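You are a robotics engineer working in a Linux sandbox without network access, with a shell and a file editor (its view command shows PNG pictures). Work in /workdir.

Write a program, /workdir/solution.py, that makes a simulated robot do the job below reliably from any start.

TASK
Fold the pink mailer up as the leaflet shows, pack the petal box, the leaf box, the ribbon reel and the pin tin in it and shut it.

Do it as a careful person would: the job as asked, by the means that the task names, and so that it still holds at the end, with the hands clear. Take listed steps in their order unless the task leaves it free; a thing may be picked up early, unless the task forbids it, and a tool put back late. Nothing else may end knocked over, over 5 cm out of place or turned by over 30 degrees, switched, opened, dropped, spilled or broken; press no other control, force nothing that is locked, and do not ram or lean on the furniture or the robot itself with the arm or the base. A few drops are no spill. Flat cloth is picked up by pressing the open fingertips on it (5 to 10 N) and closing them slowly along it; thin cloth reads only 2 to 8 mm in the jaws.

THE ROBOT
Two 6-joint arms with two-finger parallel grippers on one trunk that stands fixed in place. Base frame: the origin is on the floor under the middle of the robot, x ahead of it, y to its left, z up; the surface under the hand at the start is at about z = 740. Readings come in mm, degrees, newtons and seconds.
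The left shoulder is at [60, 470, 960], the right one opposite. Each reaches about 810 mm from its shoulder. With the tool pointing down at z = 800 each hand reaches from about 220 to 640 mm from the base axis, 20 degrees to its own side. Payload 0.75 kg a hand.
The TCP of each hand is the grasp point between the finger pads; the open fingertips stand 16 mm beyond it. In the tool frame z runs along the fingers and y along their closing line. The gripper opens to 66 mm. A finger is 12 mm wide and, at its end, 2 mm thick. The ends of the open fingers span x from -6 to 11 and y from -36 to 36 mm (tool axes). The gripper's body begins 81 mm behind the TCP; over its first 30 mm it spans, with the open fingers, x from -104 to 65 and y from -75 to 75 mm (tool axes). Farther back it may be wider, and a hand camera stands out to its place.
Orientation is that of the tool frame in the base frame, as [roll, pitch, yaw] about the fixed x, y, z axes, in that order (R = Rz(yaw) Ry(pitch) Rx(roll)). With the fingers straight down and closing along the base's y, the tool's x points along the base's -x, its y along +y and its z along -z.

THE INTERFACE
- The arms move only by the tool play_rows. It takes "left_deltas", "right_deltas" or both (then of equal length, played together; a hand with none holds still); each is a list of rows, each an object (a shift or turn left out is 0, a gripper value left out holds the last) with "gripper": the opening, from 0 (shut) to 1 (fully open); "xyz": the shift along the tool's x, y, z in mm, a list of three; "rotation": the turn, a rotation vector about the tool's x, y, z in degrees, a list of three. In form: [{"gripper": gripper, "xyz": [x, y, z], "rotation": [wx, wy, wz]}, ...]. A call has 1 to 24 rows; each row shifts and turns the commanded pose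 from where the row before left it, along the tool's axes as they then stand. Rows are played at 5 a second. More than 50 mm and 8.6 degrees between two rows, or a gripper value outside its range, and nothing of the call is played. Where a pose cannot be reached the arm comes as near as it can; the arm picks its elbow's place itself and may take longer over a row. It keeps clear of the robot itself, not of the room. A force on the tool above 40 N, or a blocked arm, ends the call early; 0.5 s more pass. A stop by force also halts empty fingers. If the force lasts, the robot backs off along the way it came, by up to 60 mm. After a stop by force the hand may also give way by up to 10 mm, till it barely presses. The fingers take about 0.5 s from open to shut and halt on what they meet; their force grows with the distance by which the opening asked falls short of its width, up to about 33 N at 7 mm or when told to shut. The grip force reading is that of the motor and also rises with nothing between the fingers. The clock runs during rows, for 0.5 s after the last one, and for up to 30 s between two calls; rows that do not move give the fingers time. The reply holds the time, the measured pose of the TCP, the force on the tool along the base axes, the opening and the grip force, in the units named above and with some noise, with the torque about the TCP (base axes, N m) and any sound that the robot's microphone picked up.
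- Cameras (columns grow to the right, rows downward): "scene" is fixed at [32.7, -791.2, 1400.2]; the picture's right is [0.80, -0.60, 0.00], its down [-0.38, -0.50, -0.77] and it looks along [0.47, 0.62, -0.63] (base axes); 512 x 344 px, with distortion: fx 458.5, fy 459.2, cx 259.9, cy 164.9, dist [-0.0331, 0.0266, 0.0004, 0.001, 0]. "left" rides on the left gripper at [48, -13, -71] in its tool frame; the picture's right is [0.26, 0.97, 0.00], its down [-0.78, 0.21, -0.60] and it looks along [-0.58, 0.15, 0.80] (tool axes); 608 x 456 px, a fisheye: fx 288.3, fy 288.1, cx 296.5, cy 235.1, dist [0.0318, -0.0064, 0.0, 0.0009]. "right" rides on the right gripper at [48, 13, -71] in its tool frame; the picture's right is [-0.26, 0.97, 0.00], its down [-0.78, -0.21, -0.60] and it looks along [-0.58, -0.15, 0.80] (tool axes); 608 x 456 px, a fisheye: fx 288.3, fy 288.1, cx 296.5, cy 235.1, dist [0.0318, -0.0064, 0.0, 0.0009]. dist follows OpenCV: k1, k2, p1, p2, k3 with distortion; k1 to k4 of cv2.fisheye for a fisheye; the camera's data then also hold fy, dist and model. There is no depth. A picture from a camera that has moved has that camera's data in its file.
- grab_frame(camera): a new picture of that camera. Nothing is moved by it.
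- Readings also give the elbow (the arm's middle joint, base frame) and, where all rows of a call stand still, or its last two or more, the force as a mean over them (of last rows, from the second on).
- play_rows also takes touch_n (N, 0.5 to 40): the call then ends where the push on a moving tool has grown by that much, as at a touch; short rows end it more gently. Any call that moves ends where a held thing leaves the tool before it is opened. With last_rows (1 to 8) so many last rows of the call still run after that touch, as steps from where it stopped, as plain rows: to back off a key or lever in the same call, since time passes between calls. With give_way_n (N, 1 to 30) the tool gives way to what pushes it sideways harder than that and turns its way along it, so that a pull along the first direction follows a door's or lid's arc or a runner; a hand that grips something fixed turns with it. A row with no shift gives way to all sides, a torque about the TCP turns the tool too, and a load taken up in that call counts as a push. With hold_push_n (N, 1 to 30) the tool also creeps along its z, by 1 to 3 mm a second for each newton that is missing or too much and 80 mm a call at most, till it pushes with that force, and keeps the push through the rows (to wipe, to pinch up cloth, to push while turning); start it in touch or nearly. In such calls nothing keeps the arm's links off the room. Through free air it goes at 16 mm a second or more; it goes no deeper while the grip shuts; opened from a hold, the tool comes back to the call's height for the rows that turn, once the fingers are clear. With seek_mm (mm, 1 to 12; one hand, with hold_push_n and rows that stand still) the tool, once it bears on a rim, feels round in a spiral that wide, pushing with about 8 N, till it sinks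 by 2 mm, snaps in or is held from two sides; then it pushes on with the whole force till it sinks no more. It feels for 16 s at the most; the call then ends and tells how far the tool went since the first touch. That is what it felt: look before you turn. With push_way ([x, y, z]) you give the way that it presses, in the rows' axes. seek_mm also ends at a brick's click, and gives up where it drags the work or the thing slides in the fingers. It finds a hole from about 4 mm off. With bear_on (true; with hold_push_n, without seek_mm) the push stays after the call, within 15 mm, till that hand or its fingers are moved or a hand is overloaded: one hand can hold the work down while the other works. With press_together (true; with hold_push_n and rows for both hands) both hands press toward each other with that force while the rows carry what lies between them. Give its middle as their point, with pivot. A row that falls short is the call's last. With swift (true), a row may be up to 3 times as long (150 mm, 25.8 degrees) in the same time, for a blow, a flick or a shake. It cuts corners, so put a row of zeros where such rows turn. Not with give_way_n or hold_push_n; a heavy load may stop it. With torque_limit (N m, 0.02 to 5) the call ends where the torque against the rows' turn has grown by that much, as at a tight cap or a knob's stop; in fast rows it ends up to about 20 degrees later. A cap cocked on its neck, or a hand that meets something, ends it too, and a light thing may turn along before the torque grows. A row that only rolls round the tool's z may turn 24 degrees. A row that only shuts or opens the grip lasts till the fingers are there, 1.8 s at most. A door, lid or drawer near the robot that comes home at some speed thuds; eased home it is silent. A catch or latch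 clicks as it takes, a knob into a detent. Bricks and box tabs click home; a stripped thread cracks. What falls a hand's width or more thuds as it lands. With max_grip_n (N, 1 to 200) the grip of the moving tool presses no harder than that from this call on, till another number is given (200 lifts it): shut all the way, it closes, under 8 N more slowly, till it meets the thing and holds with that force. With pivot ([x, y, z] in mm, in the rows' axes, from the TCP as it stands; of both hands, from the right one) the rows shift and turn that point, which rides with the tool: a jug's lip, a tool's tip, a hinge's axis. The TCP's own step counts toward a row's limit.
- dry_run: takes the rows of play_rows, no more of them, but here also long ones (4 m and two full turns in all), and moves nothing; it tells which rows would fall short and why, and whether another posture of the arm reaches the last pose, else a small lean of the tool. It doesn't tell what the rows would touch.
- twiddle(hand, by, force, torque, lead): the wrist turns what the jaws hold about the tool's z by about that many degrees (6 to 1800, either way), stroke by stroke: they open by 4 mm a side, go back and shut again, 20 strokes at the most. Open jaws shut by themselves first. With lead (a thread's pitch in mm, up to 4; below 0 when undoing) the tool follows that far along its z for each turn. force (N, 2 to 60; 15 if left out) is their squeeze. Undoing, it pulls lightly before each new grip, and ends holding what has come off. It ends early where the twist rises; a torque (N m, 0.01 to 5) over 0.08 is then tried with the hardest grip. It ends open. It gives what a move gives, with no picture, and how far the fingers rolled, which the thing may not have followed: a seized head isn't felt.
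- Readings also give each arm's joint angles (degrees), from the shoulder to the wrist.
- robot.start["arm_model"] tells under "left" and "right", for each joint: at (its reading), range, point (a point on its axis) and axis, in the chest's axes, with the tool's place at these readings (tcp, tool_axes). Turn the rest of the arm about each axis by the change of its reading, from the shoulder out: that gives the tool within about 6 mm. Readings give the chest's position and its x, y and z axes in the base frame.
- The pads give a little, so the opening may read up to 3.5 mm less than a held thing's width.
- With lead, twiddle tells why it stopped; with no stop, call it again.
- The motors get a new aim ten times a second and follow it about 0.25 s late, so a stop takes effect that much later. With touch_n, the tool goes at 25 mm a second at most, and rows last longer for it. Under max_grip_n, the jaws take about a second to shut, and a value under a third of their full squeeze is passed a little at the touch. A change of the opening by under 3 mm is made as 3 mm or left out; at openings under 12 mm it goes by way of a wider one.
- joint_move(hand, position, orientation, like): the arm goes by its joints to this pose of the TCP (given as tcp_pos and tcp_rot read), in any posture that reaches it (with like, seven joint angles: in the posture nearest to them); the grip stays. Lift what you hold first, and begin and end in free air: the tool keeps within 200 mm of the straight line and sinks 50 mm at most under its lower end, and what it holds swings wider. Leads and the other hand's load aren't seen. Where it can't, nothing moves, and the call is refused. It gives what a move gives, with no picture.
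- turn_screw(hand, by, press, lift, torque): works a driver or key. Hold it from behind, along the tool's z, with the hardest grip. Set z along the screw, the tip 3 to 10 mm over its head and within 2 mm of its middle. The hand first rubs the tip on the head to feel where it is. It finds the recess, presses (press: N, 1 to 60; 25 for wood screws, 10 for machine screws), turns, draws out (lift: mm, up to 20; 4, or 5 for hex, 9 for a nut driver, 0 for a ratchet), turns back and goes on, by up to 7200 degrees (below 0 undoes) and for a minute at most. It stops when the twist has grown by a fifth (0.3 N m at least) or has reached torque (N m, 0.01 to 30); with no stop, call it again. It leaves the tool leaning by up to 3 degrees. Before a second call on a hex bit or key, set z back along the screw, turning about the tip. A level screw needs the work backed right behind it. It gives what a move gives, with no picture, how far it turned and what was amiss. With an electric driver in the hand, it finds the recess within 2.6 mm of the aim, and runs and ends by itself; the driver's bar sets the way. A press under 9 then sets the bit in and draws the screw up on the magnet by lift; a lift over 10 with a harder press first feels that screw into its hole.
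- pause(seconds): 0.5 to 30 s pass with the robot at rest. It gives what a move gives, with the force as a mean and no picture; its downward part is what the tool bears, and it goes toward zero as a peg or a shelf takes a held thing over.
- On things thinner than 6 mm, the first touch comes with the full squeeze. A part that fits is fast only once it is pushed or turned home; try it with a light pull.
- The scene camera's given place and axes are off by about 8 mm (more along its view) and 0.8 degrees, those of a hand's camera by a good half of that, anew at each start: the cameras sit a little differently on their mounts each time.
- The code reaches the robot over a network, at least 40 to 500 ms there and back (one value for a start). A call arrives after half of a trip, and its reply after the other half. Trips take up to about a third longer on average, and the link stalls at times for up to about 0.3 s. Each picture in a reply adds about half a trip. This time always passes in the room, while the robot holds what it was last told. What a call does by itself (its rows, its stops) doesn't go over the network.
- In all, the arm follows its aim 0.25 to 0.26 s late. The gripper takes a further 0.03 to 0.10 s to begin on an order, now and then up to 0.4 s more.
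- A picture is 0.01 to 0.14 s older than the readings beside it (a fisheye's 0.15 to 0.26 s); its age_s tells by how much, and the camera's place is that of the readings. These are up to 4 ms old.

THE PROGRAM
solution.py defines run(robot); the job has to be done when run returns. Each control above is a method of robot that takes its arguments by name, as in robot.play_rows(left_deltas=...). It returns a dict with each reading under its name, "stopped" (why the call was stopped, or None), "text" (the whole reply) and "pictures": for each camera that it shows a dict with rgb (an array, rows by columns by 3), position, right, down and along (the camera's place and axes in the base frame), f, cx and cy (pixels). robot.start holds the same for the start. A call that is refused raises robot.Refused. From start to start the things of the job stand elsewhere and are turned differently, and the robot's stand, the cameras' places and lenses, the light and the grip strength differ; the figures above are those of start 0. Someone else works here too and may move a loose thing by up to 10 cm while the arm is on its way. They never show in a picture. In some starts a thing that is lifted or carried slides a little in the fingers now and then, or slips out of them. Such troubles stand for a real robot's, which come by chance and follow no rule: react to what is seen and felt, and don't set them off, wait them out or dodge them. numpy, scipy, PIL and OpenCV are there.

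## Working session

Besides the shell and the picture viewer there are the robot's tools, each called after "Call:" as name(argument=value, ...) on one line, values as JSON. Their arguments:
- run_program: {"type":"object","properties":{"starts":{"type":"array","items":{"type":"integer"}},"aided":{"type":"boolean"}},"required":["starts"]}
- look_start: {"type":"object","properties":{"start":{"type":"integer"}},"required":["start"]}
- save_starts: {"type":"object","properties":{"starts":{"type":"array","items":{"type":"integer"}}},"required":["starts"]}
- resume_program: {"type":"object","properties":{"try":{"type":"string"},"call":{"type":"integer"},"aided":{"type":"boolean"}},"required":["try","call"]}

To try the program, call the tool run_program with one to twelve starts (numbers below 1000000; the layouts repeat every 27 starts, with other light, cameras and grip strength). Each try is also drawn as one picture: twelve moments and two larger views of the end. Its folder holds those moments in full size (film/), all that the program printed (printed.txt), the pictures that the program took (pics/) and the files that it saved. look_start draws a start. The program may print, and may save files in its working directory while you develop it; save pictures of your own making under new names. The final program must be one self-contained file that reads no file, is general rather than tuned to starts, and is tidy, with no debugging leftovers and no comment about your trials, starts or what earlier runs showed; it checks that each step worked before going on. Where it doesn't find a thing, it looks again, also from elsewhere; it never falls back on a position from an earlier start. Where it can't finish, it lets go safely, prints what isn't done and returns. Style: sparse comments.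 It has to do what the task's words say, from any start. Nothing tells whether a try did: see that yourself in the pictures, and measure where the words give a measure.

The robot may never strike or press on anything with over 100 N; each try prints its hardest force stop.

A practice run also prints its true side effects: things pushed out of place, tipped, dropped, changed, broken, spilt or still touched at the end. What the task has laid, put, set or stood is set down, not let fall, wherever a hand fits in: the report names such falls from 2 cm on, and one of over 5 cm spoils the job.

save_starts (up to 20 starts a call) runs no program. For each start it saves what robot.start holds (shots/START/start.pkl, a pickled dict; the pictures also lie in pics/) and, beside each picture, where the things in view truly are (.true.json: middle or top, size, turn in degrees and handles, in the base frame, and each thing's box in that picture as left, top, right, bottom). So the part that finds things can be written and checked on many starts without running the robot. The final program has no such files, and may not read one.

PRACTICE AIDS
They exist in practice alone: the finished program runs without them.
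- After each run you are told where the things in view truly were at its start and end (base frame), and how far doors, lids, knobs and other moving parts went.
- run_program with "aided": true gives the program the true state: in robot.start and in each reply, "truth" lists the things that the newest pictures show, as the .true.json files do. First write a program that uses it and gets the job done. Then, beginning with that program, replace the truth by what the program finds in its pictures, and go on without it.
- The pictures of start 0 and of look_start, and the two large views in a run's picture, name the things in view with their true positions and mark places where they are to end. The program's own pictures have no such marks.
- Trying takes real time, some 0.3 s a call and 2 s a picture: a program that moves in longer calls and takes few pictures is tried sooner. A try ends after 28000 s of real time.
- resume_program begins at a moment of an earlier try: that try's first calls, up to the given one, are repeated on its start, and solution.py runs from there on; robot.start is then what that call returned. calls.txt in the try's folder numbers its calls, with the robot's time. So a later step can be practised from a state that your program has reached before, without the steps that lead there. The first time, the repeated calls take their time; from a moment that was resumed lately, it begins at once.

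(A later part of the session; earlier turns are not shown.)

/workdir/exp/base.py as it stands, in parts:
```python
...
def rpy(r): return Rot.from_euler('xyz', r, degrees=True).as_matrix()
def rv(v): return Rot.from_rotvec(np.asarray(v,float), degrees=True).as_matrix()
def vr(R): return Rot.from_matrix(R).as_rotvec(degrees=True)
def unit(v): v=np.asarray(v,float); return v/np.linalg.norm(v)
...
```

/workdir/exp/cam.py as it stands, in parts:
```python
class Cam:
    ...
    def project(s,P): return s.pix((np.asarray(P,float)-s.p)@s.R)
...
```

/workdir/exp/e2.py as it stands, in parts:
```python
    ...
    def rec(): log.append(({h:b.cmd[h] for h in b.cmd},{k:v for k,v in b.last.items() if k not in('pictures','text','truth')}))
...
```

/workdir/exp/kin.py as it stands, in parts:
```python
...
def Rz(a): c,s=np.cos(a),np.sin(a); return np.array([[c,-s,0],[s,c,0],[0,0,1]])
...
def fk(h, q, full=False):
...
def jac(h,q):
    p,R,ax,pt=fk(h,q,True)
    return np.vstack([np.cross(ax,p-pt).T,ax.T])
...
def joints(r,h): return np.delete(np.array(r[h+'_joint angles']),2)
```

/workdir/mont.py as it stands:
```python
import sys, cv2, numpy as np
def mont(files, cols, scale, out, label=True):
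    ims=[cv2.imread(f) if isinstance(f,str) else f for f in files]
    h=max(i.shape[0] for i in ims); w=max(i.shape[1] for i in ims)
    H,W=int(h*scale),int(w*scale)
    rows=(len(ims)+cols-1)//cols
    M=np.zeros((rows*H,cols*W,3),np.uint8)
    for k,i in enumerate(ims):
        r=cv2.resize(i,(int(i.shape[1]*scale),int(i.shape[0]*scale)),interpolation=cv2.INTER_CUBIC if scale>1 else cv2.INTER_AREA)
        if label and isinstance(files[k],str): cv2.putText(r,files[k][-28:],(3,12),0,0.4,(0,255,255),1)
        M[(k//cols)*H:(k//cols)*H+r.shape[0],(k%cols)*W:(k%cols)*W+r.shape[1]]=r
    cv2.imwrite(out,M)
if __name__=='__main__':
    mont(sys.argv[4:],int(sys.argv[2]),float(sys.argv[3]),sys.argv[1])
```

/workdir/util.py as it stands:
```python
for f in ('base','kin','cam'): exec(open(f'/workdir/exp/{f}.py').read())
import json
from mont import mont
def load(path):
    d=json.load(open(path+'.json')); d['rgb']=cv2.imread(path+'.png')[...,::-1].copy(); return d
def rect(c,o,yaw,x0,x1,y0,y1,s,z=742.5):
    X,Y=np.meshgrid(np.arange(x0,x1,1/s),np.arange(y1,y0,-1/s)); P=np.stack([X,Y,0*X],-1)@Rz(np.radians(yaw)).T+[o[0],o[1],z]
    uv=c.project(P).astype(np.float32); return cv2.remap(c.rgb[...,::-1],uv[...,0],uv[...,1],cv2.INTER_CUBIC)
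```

View /workdir/v/a.png

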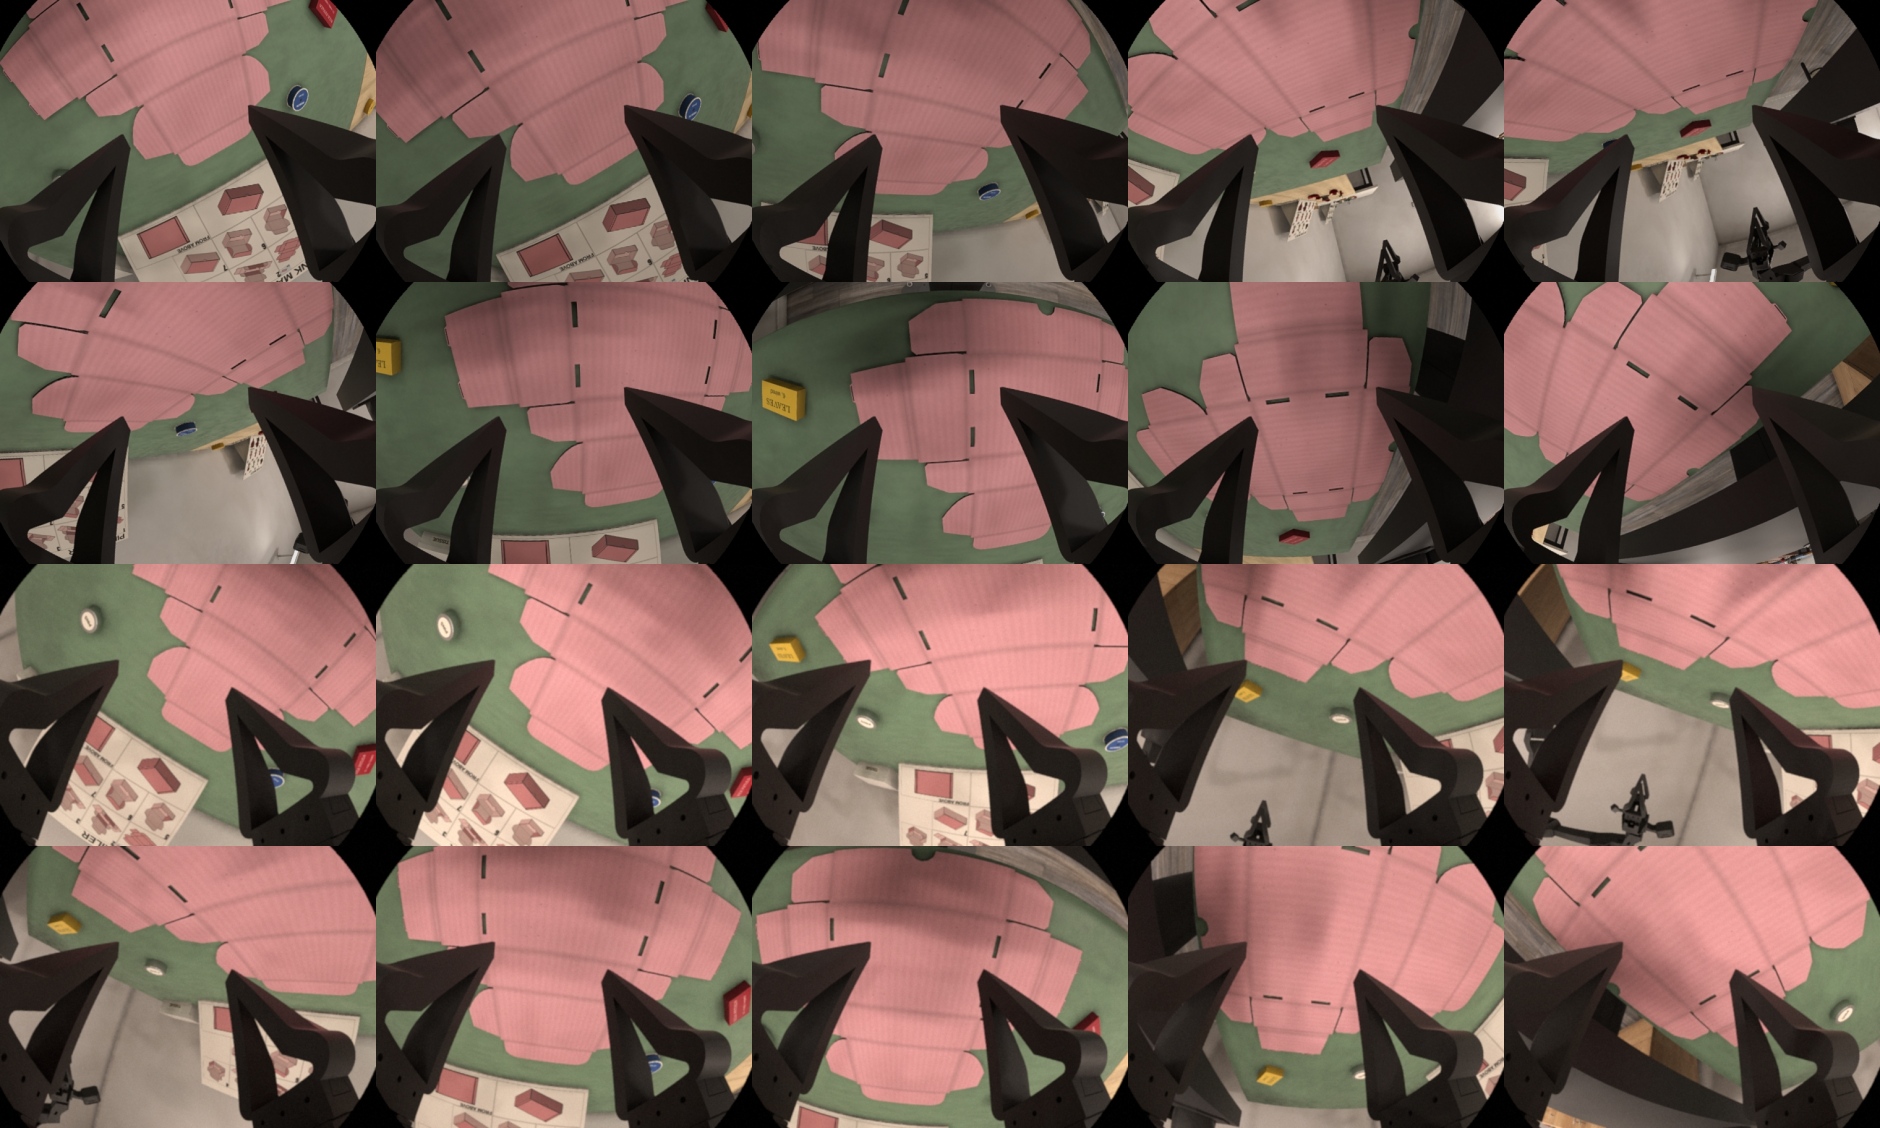

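View /workdir/v/b.png

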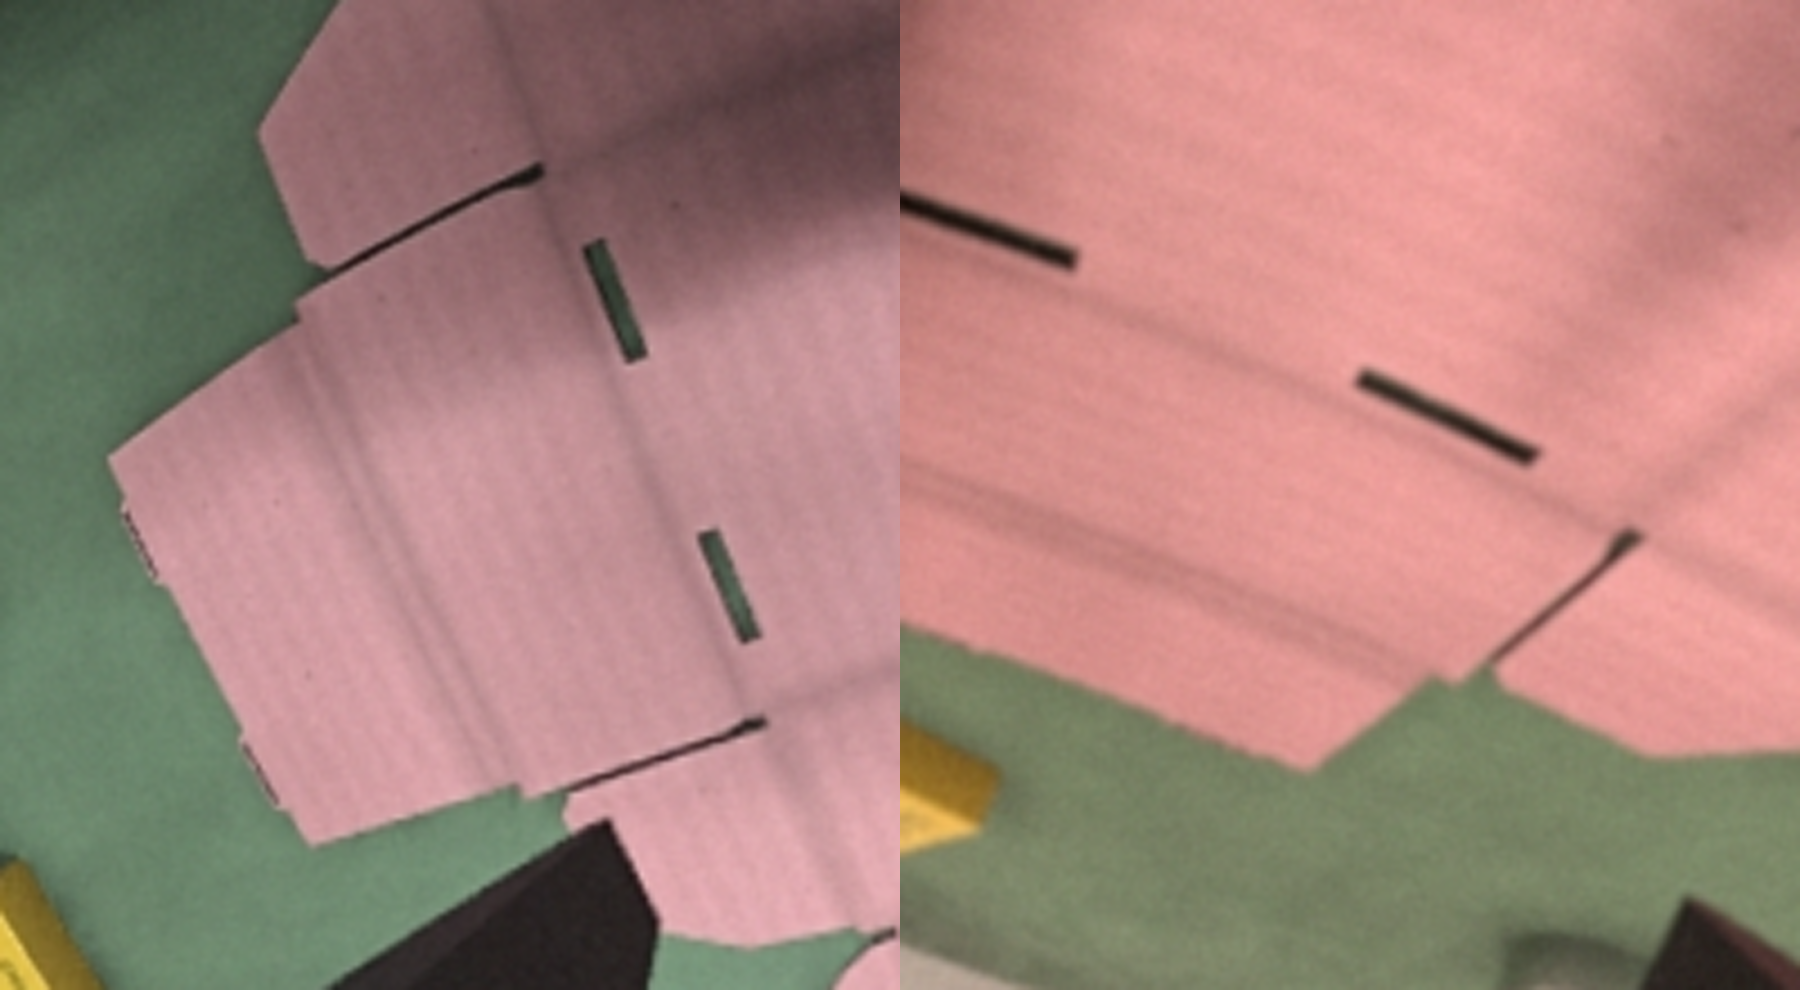

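```bash
cd /workdir; cat > fit0.py <<'EOF'
from util import *
from scipy.optimize import least_squares
from scipy.ndimage import map_coordinates, gaussian_filter1d
segs=[[(11,-107.3),(85,-107.3)],[(85,-105),(108,-104),(132.2,-89),(132.2,-61)],[(148.1,-51),(200.2,-50),(200.2,-40)],[(200.2,-15),(200.2,15)],[(200.2,40),(200.2,50),(148.1,51)],
 [(132.2,61),(132.2,89),(108,104),(85,105)],[(95,118),(105,131),(119,155),(119,186),(80,204)],[(74,215),(74,238)],[(54,259),(0,259)],[(79.4,-17),(79.4,-39.5)],[(83.8,-39.5),(83.8,-17)],[(79.4,39.5),(79.4,17)],[(83.8,17),(83.8,39.5)]]
segs[9:]=[[(79.4,-39.5),(79.4,-17)],[(83.8,-17),(83.8,-39.5)],[(79.4,17),(79.4,39.5)],[(83.8,39.5),(83.8,17)],[(83.8,-39.5),(79.4,-39.5)],[(79.4,-17),(83.8,-17)],[(83.8,17),(79.4,17)],[(79.4,39.5),(83.8,39.5)]]
def samples(segs):
    P=[];N=[];I=[]
    for k,s in enumerate(segs):
        for j,(a,b) in enumerate(zip(s[:-1],s[1:])):
            a,b=np.array(a,float),np.array(b,float); L=np.linalg.norm(b-a); n=max(1,int(L/3)); t=(b-a)/L
            for u in (np.arange(n)+.5)/n:
                for m in (1,-1):
                    P.append(np.r_[(a+(b-a)*u)*[m,1],0]); N.append([t[1]*m,-t[0],0]); I.append((k,j,u))
    return np.array(P),np.array(N),I
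def pinkness(rgb):
    f=rgb.astype(np.float32); return f[...,0]-f[...,1], f.sum(-1)
def measure(c,img,P,N,rng):
    uv=c.project(P); T=np.cross([0,0,1],N); t=c.project(P+T)-uv; t/=np.linalg.norm(t,axis=1)[:,None]; n=np.stack([t[:,1],-t[:,0]],1); n*=np.sign(((c.project(P+N)-uv)*n).sum(1))[:,None]
    s=np.arange(-rng-4,rng+4.01,0.5); X=uv[:,None]+n[:,None]*s[None,:,None]
    d,b=[map_coordinates(i,[X[...,1],X[...,0]],order=1,cval=0) for i in img]
    d=np.maximum(d,-0.0*b)
    g=-gaussian_filter1d(d,1.5,axis=1,order=1)*np.exp(-0.5*(s/(rng*0.9))**2); g[:,:6]=0; g[:,-6:]=0
    k=np.clip(g.argmax(1),6,len(s)-7); i=np.arange(len(P))
    g=-gaussian_filter1d(d,1.5,axis=1,order=1)
    off=np.clip((g[i,k-1]-g[i,k+1])/(2*(g[i,k-1]-2*g[i,k]+g[i,k+1])-1e-9),-1,1)
    fm=cv2.dilate((img[1]<130).astype(np.uint8),np.ones((3,3))); fm=cv2.dilate(cv2.erode(fm,np.ones((13,13))),np.ones((19,19)))
    E=uv+n*(s[k]+off*0.5)[:,None]
    ok=(d[i,k-5]>0.06*b[i,k-5])&(d[i,k+5]<0.5*d[i,k-5])&(g[i,k]>1.5)&(E>4).all(1)&(E<[603,451]).all(1)
    ok&=map_coordinates(fm,[E[:,1],E[:,0]],order=0,cval=1)==0
    return E,n,ok
def fitcam(c,P,N,ranges=(40,25,15,8,4,2.5,2.5)):
    img=pinkness(c.rgb); p0,R0=c.p.copy(),c.R.copy(); x=np.zeros(6)
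    for rng in ranges:
        E,n,ok=measure(c,img,P,N,rng)
        def f(x):
            c.p=p0+x[:3]; c.R=rv(x[3:])@R0
            return np.r_[((c.project(P[ok])-E[ok])*n[ok]).sum(1)/(rng/8),x[:3]/10,x[3:]/4]
        r=least_squares(f,x,loss='cauchy'); x=r.x; res=f(x)[:-6]*rng/8
    return x,res,ok,E,n
def mailer_pose(truth):
    th={t['name']:t for t in truth}; m=th['pink mailer']; return m['centre'],m['yaw']
if __name__=='__main__':
    np.set_printoptions(precision=1)
    P,N,I=samples(segs); acc=[];allc=[]
    for run,o,yaw in (('004_start15',(304,-33),-86.4),('004_start17',(313,48),-88)):
        log,pics,am,tr=pickle.load(open(f'runs/{run}/log.pkl','rb')); M=Rz(np.radians(yaw))
        for h,(cmd,r),pic in pics[:20]:
            c=Cam(pic); x,res,ok,E,n=fitcam(c,P@M.T+[*o,742.5],N@M.T)
            print(run,h,x,ok.sum(),np.median(np.abs(res)).round(2),joints(r,h))
            if np.median(np.abs(res))<0.6 and ok.sum()>100:
                im=rect(c,o,yaw,-215,215,-120,270,4).astype(np.float32); acc.append(np.where(im.sum(-1,keepdims=True)>170,np.clip((im[...,2:]-im[...,1:2])/(im.sum(-1,keepdims=True)+1)*8,0,1),np.nan)[...,0])
    A=np.array(acc); A=np.concatenate([A,A[:,:,::-1]]); m=np.nan_to_num(np.nanmedian(A,0)); im=cv2.cvtColor((m*255).astype(np.uint8),cv2.COLOR_GRAY2BGR)
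    for p in P: cv2.circle(im,(int((p[0]+215)*4),int((270-p[1])*4)),1,(0,0,255),-1)
    cv2.imwrite('v/a.png',im[:,780:]); np.save('avg.npy',m)
EOF
python3 fit0.py 2>&1 | grep -v Warn
```

```text
(no output)
```

View /workdir/v/a.png

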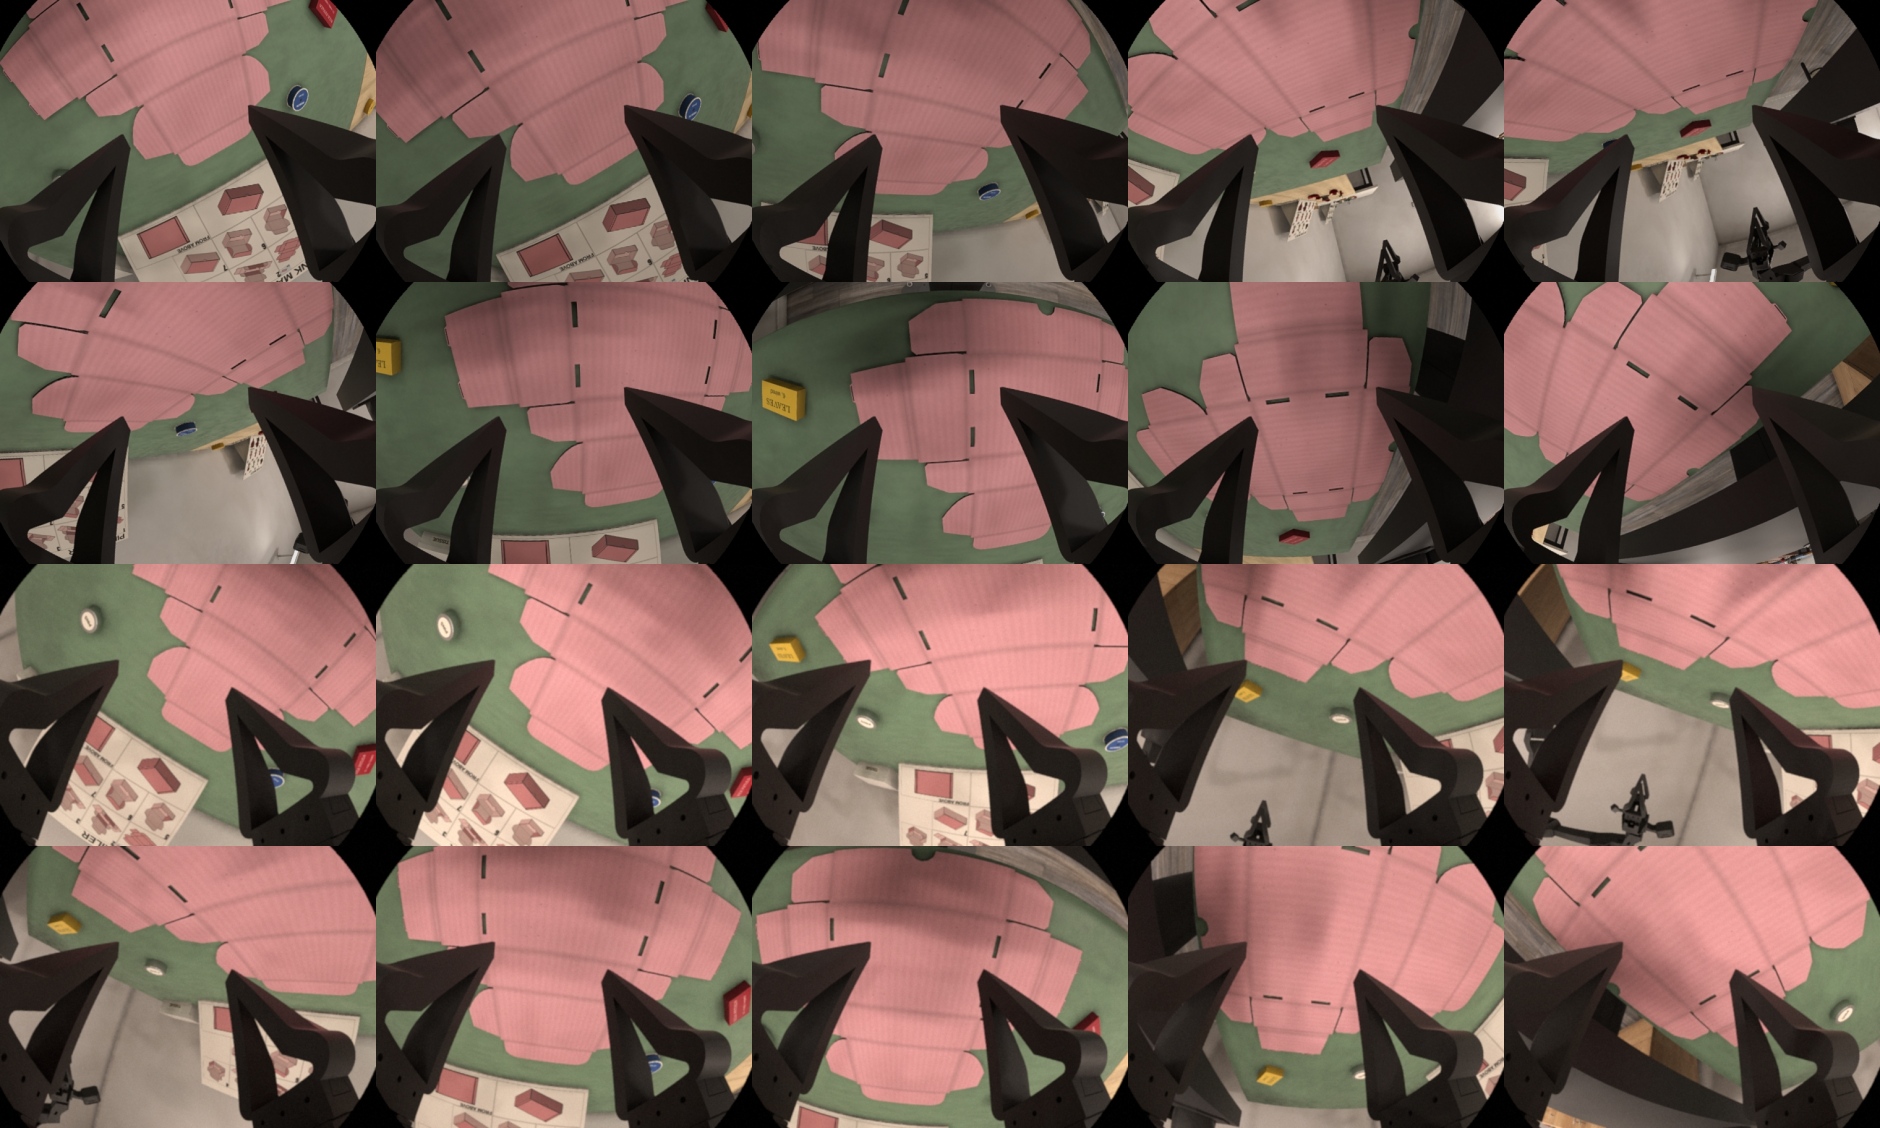

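```bash
cd /workdir; python3 - <<'EOF'
s=open('fit0.py').read()
s=s.replace("acc=[];allc=[]","S=0;C=0")
s=s.replace("acc.append(np.where(im.sum(-1,keepdims=True)>170,np.clip((im[...,2:]-im[...,1:2])/(im.sum(-1,keepdims=True)+1)*8,0,1),np.nan)[...,0])","w=(im.sum(-1)>190)*1.0; S=S+w*np.clip((im[...,2]-im[...,1])/(im.sum(-1)+1)*8+0.2,0,1); C=C+w")
s=s.replace("A=np.array(acc); A=np.concatenate([A,A[:,:,::-1]]); m=np.nan_to_num(np.nanmedian(A,0));","m=(S+np.roll(S[:,::-1],1,1))/(C+np.roll(C[:,::-1],1,1)+1e-3);")
open('fit0.py','w').write(s)
EOF
python3 fit0.py
```

```text
004_start15 right [ 6.5 -9.2 -4.   1.4  1.2  1.6] 210 0.36 [55.4 32.9 75.1  0.4 52.5 56.8]
004_start15 right [  7.6 -12.   -4.3   2.1   1.1   1.8] 154 0.28 [55.4 36.6 77.8  0.3 45.4 56.8]
004_start15 right [10.4 -3.6 -0.5  0.7  2.6  1.2] 225 0.51 [60.4 33.4 86.  -2.3 42.  18. ]
004_start15 right [5.2 1.9 0.2 0.9 1.1 0.6] 191 0.46 [ 53.9  31.3  92.3  31.7  35.4 -58.8]
004_start15 right [9.7 2.1 0.8 1.9 0.5 0.6] 190 0.44 [  50.7   33.3  101.7   77.    27.9 -105.9]
004_start15 right [ 7.9 -1.5  1.1  0.3  0.8  0.1] 208 0.34 [ 59.   28.9 106.5  35.7   4.1 -37. ]
004_start15 right [ 6.4 -5.3 -1.   1.6  2.6  1.2] 241 0.27 [56.  36.9 77.9  0.6 63.7 38.2]
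004_start15 right [ 6.1 -2.4 -0.1  1.4  2.8  1.1] 316 0.53 [56.3 36.9 80.3  8.  70.2 36.7]
004_start15 right [ 3.8 -0.6 -3.1  0.7  2.5  1.2] 227 0.34 [ 58.   34.6  84.2   0.5  60.4 -48.3]
004_start15 right [ 0.8 -3.2 -6.2  1.2  2.5  0.8] 198 0.38 [ 58.   34.3  84.7   0.5  60.1 -93.2]
004_start15 left [-8.1 -9.   3.7 -0.  -0.4  2.1] 243 0.4 [55.7 33.5 74.4  0.6 52.9 56.7]
004_start15 left [-8.6 -4.6  0.7 -1.  -0.8  1.7] 207 0.29 [55.7 36.9 77.1  0.6 45.7 56.7]
004_start15 left [-8.9 -2.6  1.5 -1.2 -0.2  1.4] 252 0.74 [60.4 33.6 85.6 -1.9 42.1 17.6]
004_start15 left [-8.1  2.5  1.  -0.   0.1  2. ] 229 0.22 [ 53.8  31.5  92.3  32.5  35.  -59.7]
004_start15 left [-10.    5.7  -1.5   0.5   0.7   1.8] 203 0.25 [  50.8   33.6  101.1   76.4   27.8 -104.9]
004_start15 left [-10.7  -2.6   1.3  -0.7   0.2   1.1] 276 0.47 [ 59.1  29.1 105.9  32.5   4.2 -34. ]
004_start15 left [-7.8 -4.6  0.7 -0.8 -1.2  1.7] 225 0.34 [55.9 37.2 77.3  0.8 63.7 38.6]
004_start15 left [-8.1 -7.1  1.8  0.7 -1.5  1.7] 270 0.37 [56.3 37.2 78.7  8.3 71.3 36.9]
004_start15 left [-7.6  0.3  2.1 -0.5 -1.4  2. ] 311 0.47 [ 58.1  34.7  83.8   0.7  60.5 -48.1]
004_start15 left [-3.1 -0.3  4.3 -0.1 -1.3  1.9] 217 0.35 [ 58.1  34.6  84.1   0.8  60.3 -93.6]
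004_start17 right [ 6.6  1.6 -5.1  0.8  3.9 -4. ] 257 0.39 [55.1 33.4 73.8  1.1 53.5 55.9]
004_start17 right [  7.3  -4.7 -11.2   2.5   3.2  -3.8] 207 0.39 [55.4 37.  77.2  1.1 45.9 56.2]
004_start17 right [ 5.5 -1.1 -6.2  1.1  3.9 -4.4] 261 0.38 [60.2 33.5 85.9 -1.4 42.3 17. ]
004_start17 right [ 3.3  2.  -5.6  1.2  4.4 -3.7] 221 0.17 [ 53.8  31.4  92.4  32.9  35.1 -60.2]
004_start17 right [ 6.1  3.1 -3.   2.3  4.3 -3.3] 206 0.2 [  50.9   33.6  101.6   76.6   27.8 -105. ]
004_start17 right [10.5  3.4 -5.2  1.9  5.  -3.4] 247 0.5 [ 59.2  28.9 106.7  36.9   4.1 -37.8]
004_start17 right [ 4.2 -0.8 -3.6  0.5  3.6 -4.6] 243 0.34 [56.  36.9 77.9  0.9 63.7 38.5]
004_start17 right [ 2.7 -1.4 -3.9  0.5  3.4 -4.3] 269 0.23 [56.4 36.9 80.   8.4 70.9 36.6]
004_start17 right [ 0.6 -2.6 -8.8  0.3  2.9 -4.3] 276 0.52 [ 57.9  34.4  84.6   0.9  60.5 -49. ]
004_start17 right [ 2.  -4.9 -9.7  0.1  3.  -4.5] 202 0.36 [ 58.   34.2  84.9   0.9  60.2 -93.6]
004_start17 left [-1.6 -4.5  0.5 -3.4  2.3 10.8] 222 0.44 [55.4 33.5 73.8  0.2 53.7 56.7]
004_start17 left [-0.4 -3.1  1.3 -3.5  2.4 11. ] 209 0.39 [55.5 36.9 77.2  0.3 46.3 56.7]
004_start17 left [-1.3 -2.3  2.6 -4.   3.4 10.6] 222 0.6 [60.5 33.7 85.8 -2.7 42.1 18.5]
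004_start17 left [-3.5  1.1  2.  -1.8  4.4 11.6] 201 0.64 [ 54.   31.8  92.1  31.3  35.1 -58.6]
004_start17 left [-1.8  6.5  0.2 -0.6  6.2 11. ] 192 0.47 [  51.1   33.8  101.2   76.    27.4 -104.6]
004_start17 left [-2.9  1.7  2.3 -5.1  4.9 10.2] 192 0.38 [ 59.   29.4 106.   22.9   4.4 -24.6]
004_start17 left [-1.5 -4.5  2.2 -2.2  0.4 11.3] 274 0.56 [56.1 37.7 76.7  0.4 64.2 39. ]
004_start17 left [-0.5 -6.4  1.5 -0.  -0.4 11.3] 311 0.73 [56.4 37.4 80.1  8.1 70.8 36.9]
004_start17 left [-5.6  0.1 -1.  -2.7  0.4 11.4] 201 0.26 [ 58.2  34.8  84.2   0.3  60.4 -47.9]
004_start17 left [-3.1  3.  -1.5 -2.5  0.9 11.4] 206 0.63 [ 58.2  34.7  84.2   0.4  60.7 -93.3]
```

View /workdir/v/a.png

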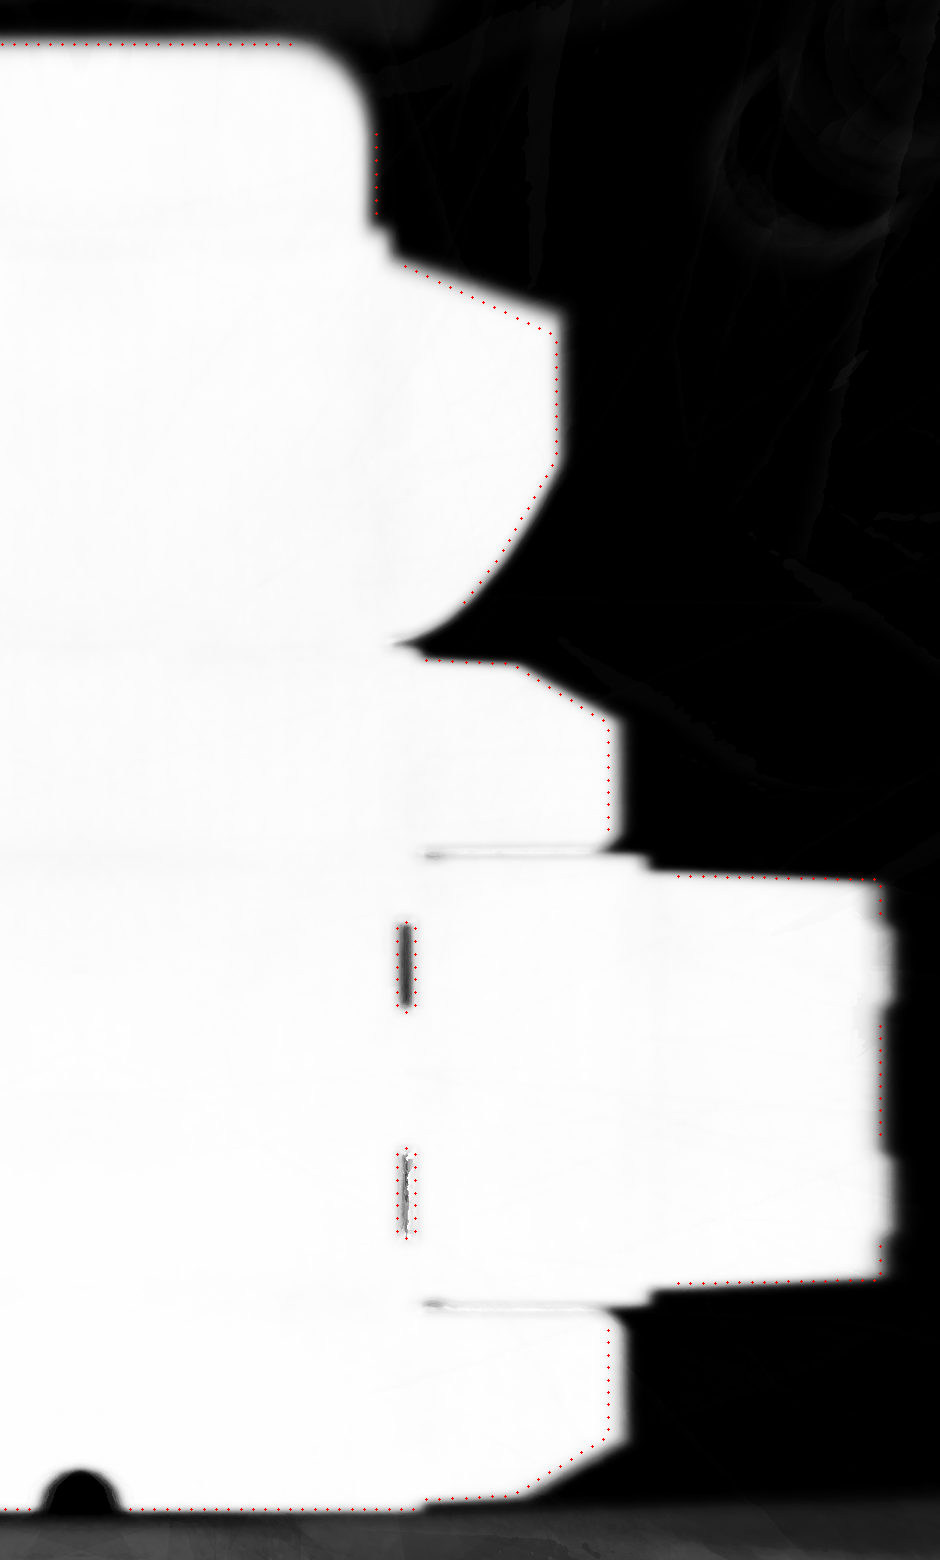

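```bash
cd /workdir; cat > fit1.py <<'EOF'
from fit0 import *
import fit0
np.set_printoptions(precision=1)
segs=[[(13,-107.3),(83,-107.3)],[(87,-106),(110,-104),(136,-89.5),(136,-62)],[(144,-52.5),(200.2,-50),(200.2,-41)],[(200.2,-15),(200.2,15)],[(200.2,41),(200.2,50),(144,52.5)],
 [(136,62),(136,89.5),(110,104),(87,106)],[(84,110.5),(92,114.5),(100,122.5),(110,135),(120.5,154),(120.5,191),(79,204.5)],[(72.5,215),(72.5,238),(70,249),(63,257),(52,260),(0,260)],
 [(79.4,-39),(79.4,-18)],[(83.8,-18),(83.8,-39)],[(79.4,18),(79.4,39)],[(83.8,39),(83.8,18)],[(83,-39.5),(80,-39.5)],[(80,-17),(83,-17)],[(83,17),(80,17)],[(80,39.5),(83,39.5)],
 [(95,-55.8),(130,-55.8)],[(130,-57.3),(95,-57.3)],[(130,55.8),(95,55.8)],[(95,57.3),(130,57.3)]]
data=[]
for run,o,yaw in (('004_start15',(304,-33),-86.4),('004_start17',(313,48),-88)):
    log,pics,am,tr=pickle.load(open(f'runs/{run}/log.pkl','rb')); M=Rz(np.radians(yaw))
    for h,(cmd,r),pic in pics[:20]: data.append([Cam(pic),M,np.array([*o,742.5]),h,r,run,pic])
P,N,I=samples(segs)
for c,M,o,*_ in data: fitcam(c,P@M.T+o,N@M.T)
keys=sorted({(k,j) for k,j,u in I}); idx=np.array([keys.index((k,j)) for k,j,u in I]); U=np.array([u for k,j,u in I])
par=np.zeros((len(keys),2))
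for it in range(4):
    rowsA=[];rhs=[]; nC=len(data)*6; H=np.zeros((nC+par.size,)*2); g=np.zeros(nC+par.size); allr=[]
    Pn=P+N*(par[idx,0]*(1-U)+par[idx,1]*U)[:,None]
    for i,(c,M,o,*_) in enumerate(data):
        W=Pn@M.T+o; E,n,ok=measure(c,pinkness(c.rgb),W,N@M.T,4 if it==0 else 2.5); W,E,n=W[ok],E[ok],n[ok]
        f=lambda W:((c.project(W)-E)*n).sum(1)
        r=f(W); J=np.zeros((len(r),nC+par.size)); allr+=list(r)
        for a in range(3):
            e=np.eye(3)[a]; J[:,6*i+a]=(f(W-e*0.1)-r)/0.1; J[:,6*i+3+a]=(f((W-c.p)@rv(e*0.05)+c.p)-r)/0.05
        d=(f(W+(N@M.T)[ok]*0.1)-r)/0.1; k=np.arange(len(r)); J[k,nC+2*idx[ok]]=d*(1-U[ok]); J[k,nC+2*idx[ok]+1]=d*U[ok]
        w=1/(1+(r/0.6)**2); H+=J.T@(J*w[:,None]); g+=J.T@(w*r)
    H[nC:,nC:]+=np.eye(par.size)*0.3; g[nC:]+=0.3*par.ravel(); H+=np.eye(len(H))*1e-4
    x=-np.linalg.solve(H,g); par+=x[nC:].reshape(-1,2)
    for i,(c,*_) in enumerate(data): c.p=c.p+x[6*i:6*i+3]; c.R=rv(x[6*i+3:6*i+6])@c.R
    print(np.median(np.abs(allr)))
for (k,j),p in zip(keys,par):
    a,b=np.array(segs[k][j],float),np.array(segs[k][j+1],float); t=unit(b-a); n=np.array([t[1],-t[0]]); print(k,j,a+n*p[0],b+n*p[1])
S=0;C=0
for c,M,o,*_ in data:
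    im=rect(c,o,np.degrees(np.arctan2(M[1,0],M[0,0])),-215,215,-120,270,4).astype(np.float32); L=im.sum(-1)+1; w=((im[...,2]-im[...,1])/L>0.07)*(L>190)*1.0; w=cv2.erode(w,np.ones((9,9)))
    S=S+w*L/(cv2.GaussianBlur(L*w,(0,0),30)/(cv2.GaussianBlur(w,(0,0),30)+1e-6)+1); C=C+w
m=S/(C+1e-6)
from scipy.signal import find_peaks
def pk(v,x0,sg): v=gaussian_filter1d(v,2); i,_=find_peaks(-v,prominence=0.008); return x0+sg*i/4
print('x creases',pk(m[(270-12)*4:(270+12)*4].mean(0),-215,1)); print('y creases',pk(m[:,(215-60)*4:(215-15)*4].mean(1),270,-1)); print('ear',pk(m[(270-90)*4:(270-65)*4].mean(0),-215,1)); print('wing',pk(m[(270-185)*4:(270-150)*4].mean(0),-215,1))
pickle.dump([(c.p,c.R,M,o,h,r,run,{k:v for k,v in pic.items() if k!='rgb'}) for c,M,o,h,r,run,pic in data],open('camfits.pkl','wb'))
EOF
python3 fit1.py
```

```text
0.2365309745073334
0.10406375676393395
0.09708962589501388
0.0969913378358217
0 0 [  13.  -107.8] [  83.  -107.6]
1 0 [  87.  -105.4] [ 110. -104.]
1 1 [ 110.1 -104.2] [136.  -89.5]
1 2 [135.5 -89.5] [135.5 -62. ]
2 0 [144.  -52.1] [200.2 -49. ]
2 1 [199. -50.] [199.5 -41. ]
3 0 [199.4 -15. ] [199.4  15. ]
4 0 [199.6  41. ] [198.8  50. ]
4 1 [200.1  48.7] [144.   51.8]
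5 0 [135.6  62. ] [135.5  89.5]
5 1 [135.9  89.3] [110. 104.]
5 2 [110.  103.8] [ 86.9 105.2]
6 0 [ 83.7 111.1] [ 91.7 115.2]
6 1 [ 91.5 115. ] [100.1 122.4]
6 2 [100.1 122.4] [110. 135.]
6 3 [110. 135.] [120.8 153.9]
6 4 [121.1 154. ] [121.2 191. ]
6 5 [120.7 191.7] [ 79.5 206. ]
7 0 [ 72.5 215. ] [ 72.6 238. ]
7 1 [ 72.7 238. ] [ 70.1 249. ]
7 2 [ 69.9 248.9] [ 62.9 256.9]
7 3 [ 63.  256.9] [ 52.2 260.6]
7 4 [ 52.  260.5] [  0.  260.5]
8 0 [ 79.6 -39. ] [ 79.6 -18. ]
9 0 [ 84. -18.] [ 84. -39.]
10 0 [79.6 18. ] [79.6 39. ]
11 0 [84. 39.] [84. 18.]
12 0 [ 83.  -40.2] [ 80.  -40.2]
13 0 [ 80.  -17.4] [ 83.  -17.4]
14 0 [83.  17.1] [80.  17.1]
15 0 [80.  39.9] [83.  39.9]
16 0 [ 95.  -56.1] [130.  -56.1]
17 0 [130.  -58.3] [ 95.  -58.2]
18 0 [130.   55.8] [95.  55.8]
19 0 [95.  57.9] [130.   57.9]
x creases [-192.  -184.5 -177.  -169.2 -161.8 -148.5 -141.5 -127.2 -119.8 -112.  -104.2  -96.8  -88.2  -79.5  -71.8  -64.5  -56.5  -49.2  -41.2  -33.8  -26.2  -18.8  -10.5   -3.     5.    12.2   20.    27.8
   35.2   42.8   50.5   58.2   66.    73.8   88.2  103.   110.2  118.2  125.8  133.   141.2  147.5  161.   168.5  175.8  183.5  191.2]
y creases [212.8 168.  107.   85.5  54.5   4.8 -27.2 -54.5]
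ear [-163.2 -158.  -142.8 -123.8 -116.2 -108.5 -100.8  -93.5  -85.2  -72.5  -65.2  -57.2  -49.5  -42.   -34.   -26.5  -19.   -11.5   -3.5    4.    11.8   19.5   27.2   34.8   42.5   50.5   57.5   65.5
   73.2   84.8   95.2  102.5  110.2  117.8  125.8]
wing [-112.8 -105.2  -97.5  -90.   -76.8  -66.   -58.8  -51.   -43.5  -35.5  -27.8  -20.2  -12.5   -4.8    2.8   10.5   18.2   26.    33.5   41.2   48.8   56.2   64.    77.5   86.5   94.   101.8  109. ]
```

```bash
cd /workdir; cat > fit2.py <<'EOF'
from util import *
from scipy.optimize import least_squares
np.set_printoptions(precision=2)
D=pickle.load(open('camfits.pkl','rb'))
for run in ('004_start15','004_start17'):
  for h in ('right','left'):
    S=[d for d in D if d[4]==h and d[6]==run]; rec=[]
    for p,R,M,o,_,r,_,pic in S:
        pm,Rm=np.array(r[h+'_tcp_pos']),rpy(r[h+'_tcp_rot']); q=joints(r,h); c=Cam(pic)
        rec.append((p,R,q,pm,Rm,Rm.T@(c.p-pm),Rm.T@c.R,o))
    cp=np.mean([r[5] for r in rec],0); cR=rec[0][6]
    def res(x,mode):
        out=[]
        for p,R,q,pm,Rm,_,_,o in rec:
            _,_,ax,pt=fk(h,q,True); J=jac(h,q); w=pt[3]; z=Rm[:,2]
            tau=np.array([0,np.cross((pt[2]+w)/2-pt[1],[0,0,-1])@ax[1]/400,np.cross(w-pt[2],[0,0,-1])@ax[2]/300,np.cross(z,[0,0,-1])@ax[3],np.cross(z,[0,0,-1])@ax[4],0])
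            dq=x[:6]+(tau*x[15:21] if mode>0 else 0)
            p0,R0=fk(h,q); p1,R1=fk(h,q+dq); pt_=pm+p1-p0; Rt=R1@R0.T@Rm
            pc=pt_+Rt@(cp+x[6:9]); Rc=Rt@rv(x[9:12])@cR
            Mz=Rz(np.radians(x[14])); pc=o+Mz@(pc-o)+[x[12],x[13],x[21]]; Rc=Mz@Rc
            out.append(np.r_[pc-p,vr(Rc@R.T)*2])
        return np.r_[np.ravel(out),x/np.r_[[5]*6,[5]*3,[3]*3,1,1,.5,[2]*6,1]*0.7]
    for mode in (0,1):
        r=least_squares(res,np.zeros(22),args=(mode,)); e=r.fun[:-22].reshape(-1,6)
        print(run,h,mode,'dq',r.x[:6],'cam',r.x[6:12],'sag',r.x[15:21],'rms',e.std(0)/[1,1,1,2,2,2])
    for (p,R,q,pm,Rm,_,_,o),ee in zip(rec,e):
        Rt=R@cR.T; print('    tcp err',p-Rt@cp-pm,'tool-frame rot',vr(Rm.T@Rt),'res',ee/[1,1,1,2,2,2]) if run[-1]=='7' else 0
EOF
python3 fit2.py
```

```text
004_start15 right 0 dq [-1.07 -0.22 -0.07  2.57  0.85 -2.21] cam [-2.71 -0.89  3.75 -0.48  0.03 -0.71] sag [0. 0. 0. 0. 0. 0.] rms [0.21 0.3  0.28 0.11 0.07 0.03]
004_start15 right 1 dq [-1.07 -0.21 -0.09  2.57  0.84 -2.2 ] cam [-2.72 -0.88  3.8  -0.48  0.03 -0.71] sag [ 0.   -0.02  0.04  0.08  0.05  0.  ] rms [0.21 0.29 0.28 0.11 0.08 0.04]
004_start15 left 0 dq [ 0.84 -0.26  0.28 -1.13 -1.09  2.47] cam [ 3.6  -2.47 -3.67 -0.14  0.14 -0.41] sag [0. 0. 0. 0. 0. 0.] rms [0.2  0.16 0.23 0.06 0.07 0.05]
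004_start15 left 1 dq [ 0.84  0.14  0.25 -1.13 -1.14  2.51] cam [ 3.51 -2.47 -3.37 -0.14  0.12 -0.42] sag [ 0.   -0.51  0.12  0.17  0.15  0.  ] rms [0.17 0.16 0.15 0.09 0.09 0.04]
004_start17 right 0 dq [-1.31 -0.05 -0.45  3.16  1.54  1.46] cam [ 0.31 -0.63  9.27 -0.25  0.08  0.7 ] sag [0. 0. 0. 0. 0. 0.] rms [0.26 0.46 0.3  0.1  0.1  0.05]
004_start17 right 1 dq [-1.31 -0.38 -0.63  3.18  1.52  1.48] cam [ 0.38 -0.56  9.11 -0.26  0.07  0.7 ] sag [-0.    0.37  0.23  0.32  0.08  0.  ] rms [0.27 0.42 0.26 0.09 0.1  0.06]
    tcp err [ 1.9  -3.26 -7.78] tool-frame rot [-0.69  2.64  4.99] res [ 0.08  0.28 -0.42 -0.08 -0.11  0.01]
    tcp err [ 3.07 -3.2  -8.37] tool-frame rot [-0.54  2.44  5.26] res [-0.03  0.07 -0.02 -0.08 -0.12 -0.05]
    tcp err [ 4.23 -4.17 -8.49] tool-frame rot [-1.71  1.57  5.48] res [-0.    0.28  0.14 -0.04  0.04  0.06]
    tcp err [ 5.17  2.11 -3.84] tool-frame rot [-1.76 -1.33  5.35] res [-0.02 -0.01  0.12 -0.17  0.    0.03]
    tcp err [9.57 5.65 0.12] tool-frame rot [-0.49 -2.24  5.4 ] res [ 0.31  0.38  0.53 -0.04 -0.12  0.05]
    tcp err [ 9.67  1.22 -6.12] tool-frame rot [-0.98  0.33  6.1 ] res [ 0.61 -1.11 -0.3  -0.27 -0.06 -0.06]
    tcp err [-0.48 -4.36 -7.28] tool-frame rot [-1.85  2.79  4.44] res [-0.43  0.24 -0.04 -0.02 -0.12 -0.06]
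    tcp err [-2.79 -3.49 -5.2 ] tool-frame rot [-2.21  2.84  3.95] res [-0.1   0.41  0.11  0.   -0.15 -0.08]
    tcp err [ 0.74 -3.5  -7.09] tool-frame rot [-2.72 -1.35  4.54] res [-0.06 -0.09 -0.03 -0.06  0.15 -0.1 ]
    tcp err [ 0.98 -2.65 -7.32] tool-frame rot [-0.88 -2.77  4.6 ] res [-0.2   0.01  0.24 -0.23  0.13 -0.04]
004_start17 left 0 dq [-0.44 -2.12  2.76  2.64 -3.11  6.22] cam [ 0.45 -0.56  5.74 -1.02 -0.37 -2.6 ] sag [0. 0. 0. 0. 0. 0.] rms [6.15 3.85 3.03 0.92 1.27 1.98]
004_start17 left 1 dq [-0.42  0.8   0.28  2.54 -3.6   6.61] cam [ 0.1  -1.12  5.33 -0.92 -0.45 -2.59] sag [-0.   -3.47  3.36  1.16  0.88  0.  ] rms [5.93 3.94 3.04 0.9  1.28 1.97]
    tcp err [-5.09  3.8   1.19] tool-frame rot [  1.92  -0.44 -11.38] res [ 0.88 -0.21 -0.73  0.09  0.57 -0.89]
    tcp err [-4.23  4.34  1.18] tool-frame rot [  1.85  -0.46 -11.59] res [ 0.82 -0.88  1.26  0.    0.33 -0.8 ]
    tcp err [0.24 4.06 1.74] tool-frame rot [  1.16  -1.52 -11.62] res [-2.49  0.58 -1.01 -0.38 -0.18 -0.62]
    tcp err [8.63 3.66 2.8 ] tool-frame rot [ -1.78  -1.94 -11.9 ] res [-4.55  0.99 -1.51 -0.5  -0.98 -0.13]
    tcp err [12.29  9.58 -0.71] tool-frame rot [ -3.    -0.27 -11.87] res [-2.59 -0.13  0.39  0.32 -1.41  0.68]
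    tcp err [6.58 8.87 2.97] tool-frame rot [ -1.32  -2.07 -11.82] res [-0.49 -0.97  0.23 -0.06 -0.69  0.29]
    tcp err [-2.92  2.59  1.35] tool-frame rot [  2.07  -0.69 -11.26] res [-1.47  0.6  -0.95 -0.41  0.   -0.97]
    tcp err [-2.46  1.98  1.54] tool-frame rot [  2.26  -0.65 -11.1 ] res [-2.2   1.05 -1.76 -0.51 -0.32 -0.91]
    tcp err [-20.99   6.86  -6.31] tool-frame rot [-4.72 -5.01 -4.47] res [16.97 -9.47  8.18  1.85  3.53  5.83]
    tcp err [ 2.16 -7.1   2.02] tool-frame rot [ -1.8   -1.58 -11.4 ] res [-4.66  7.81 -3.96 -2.01 -0.15 -0.95]
```

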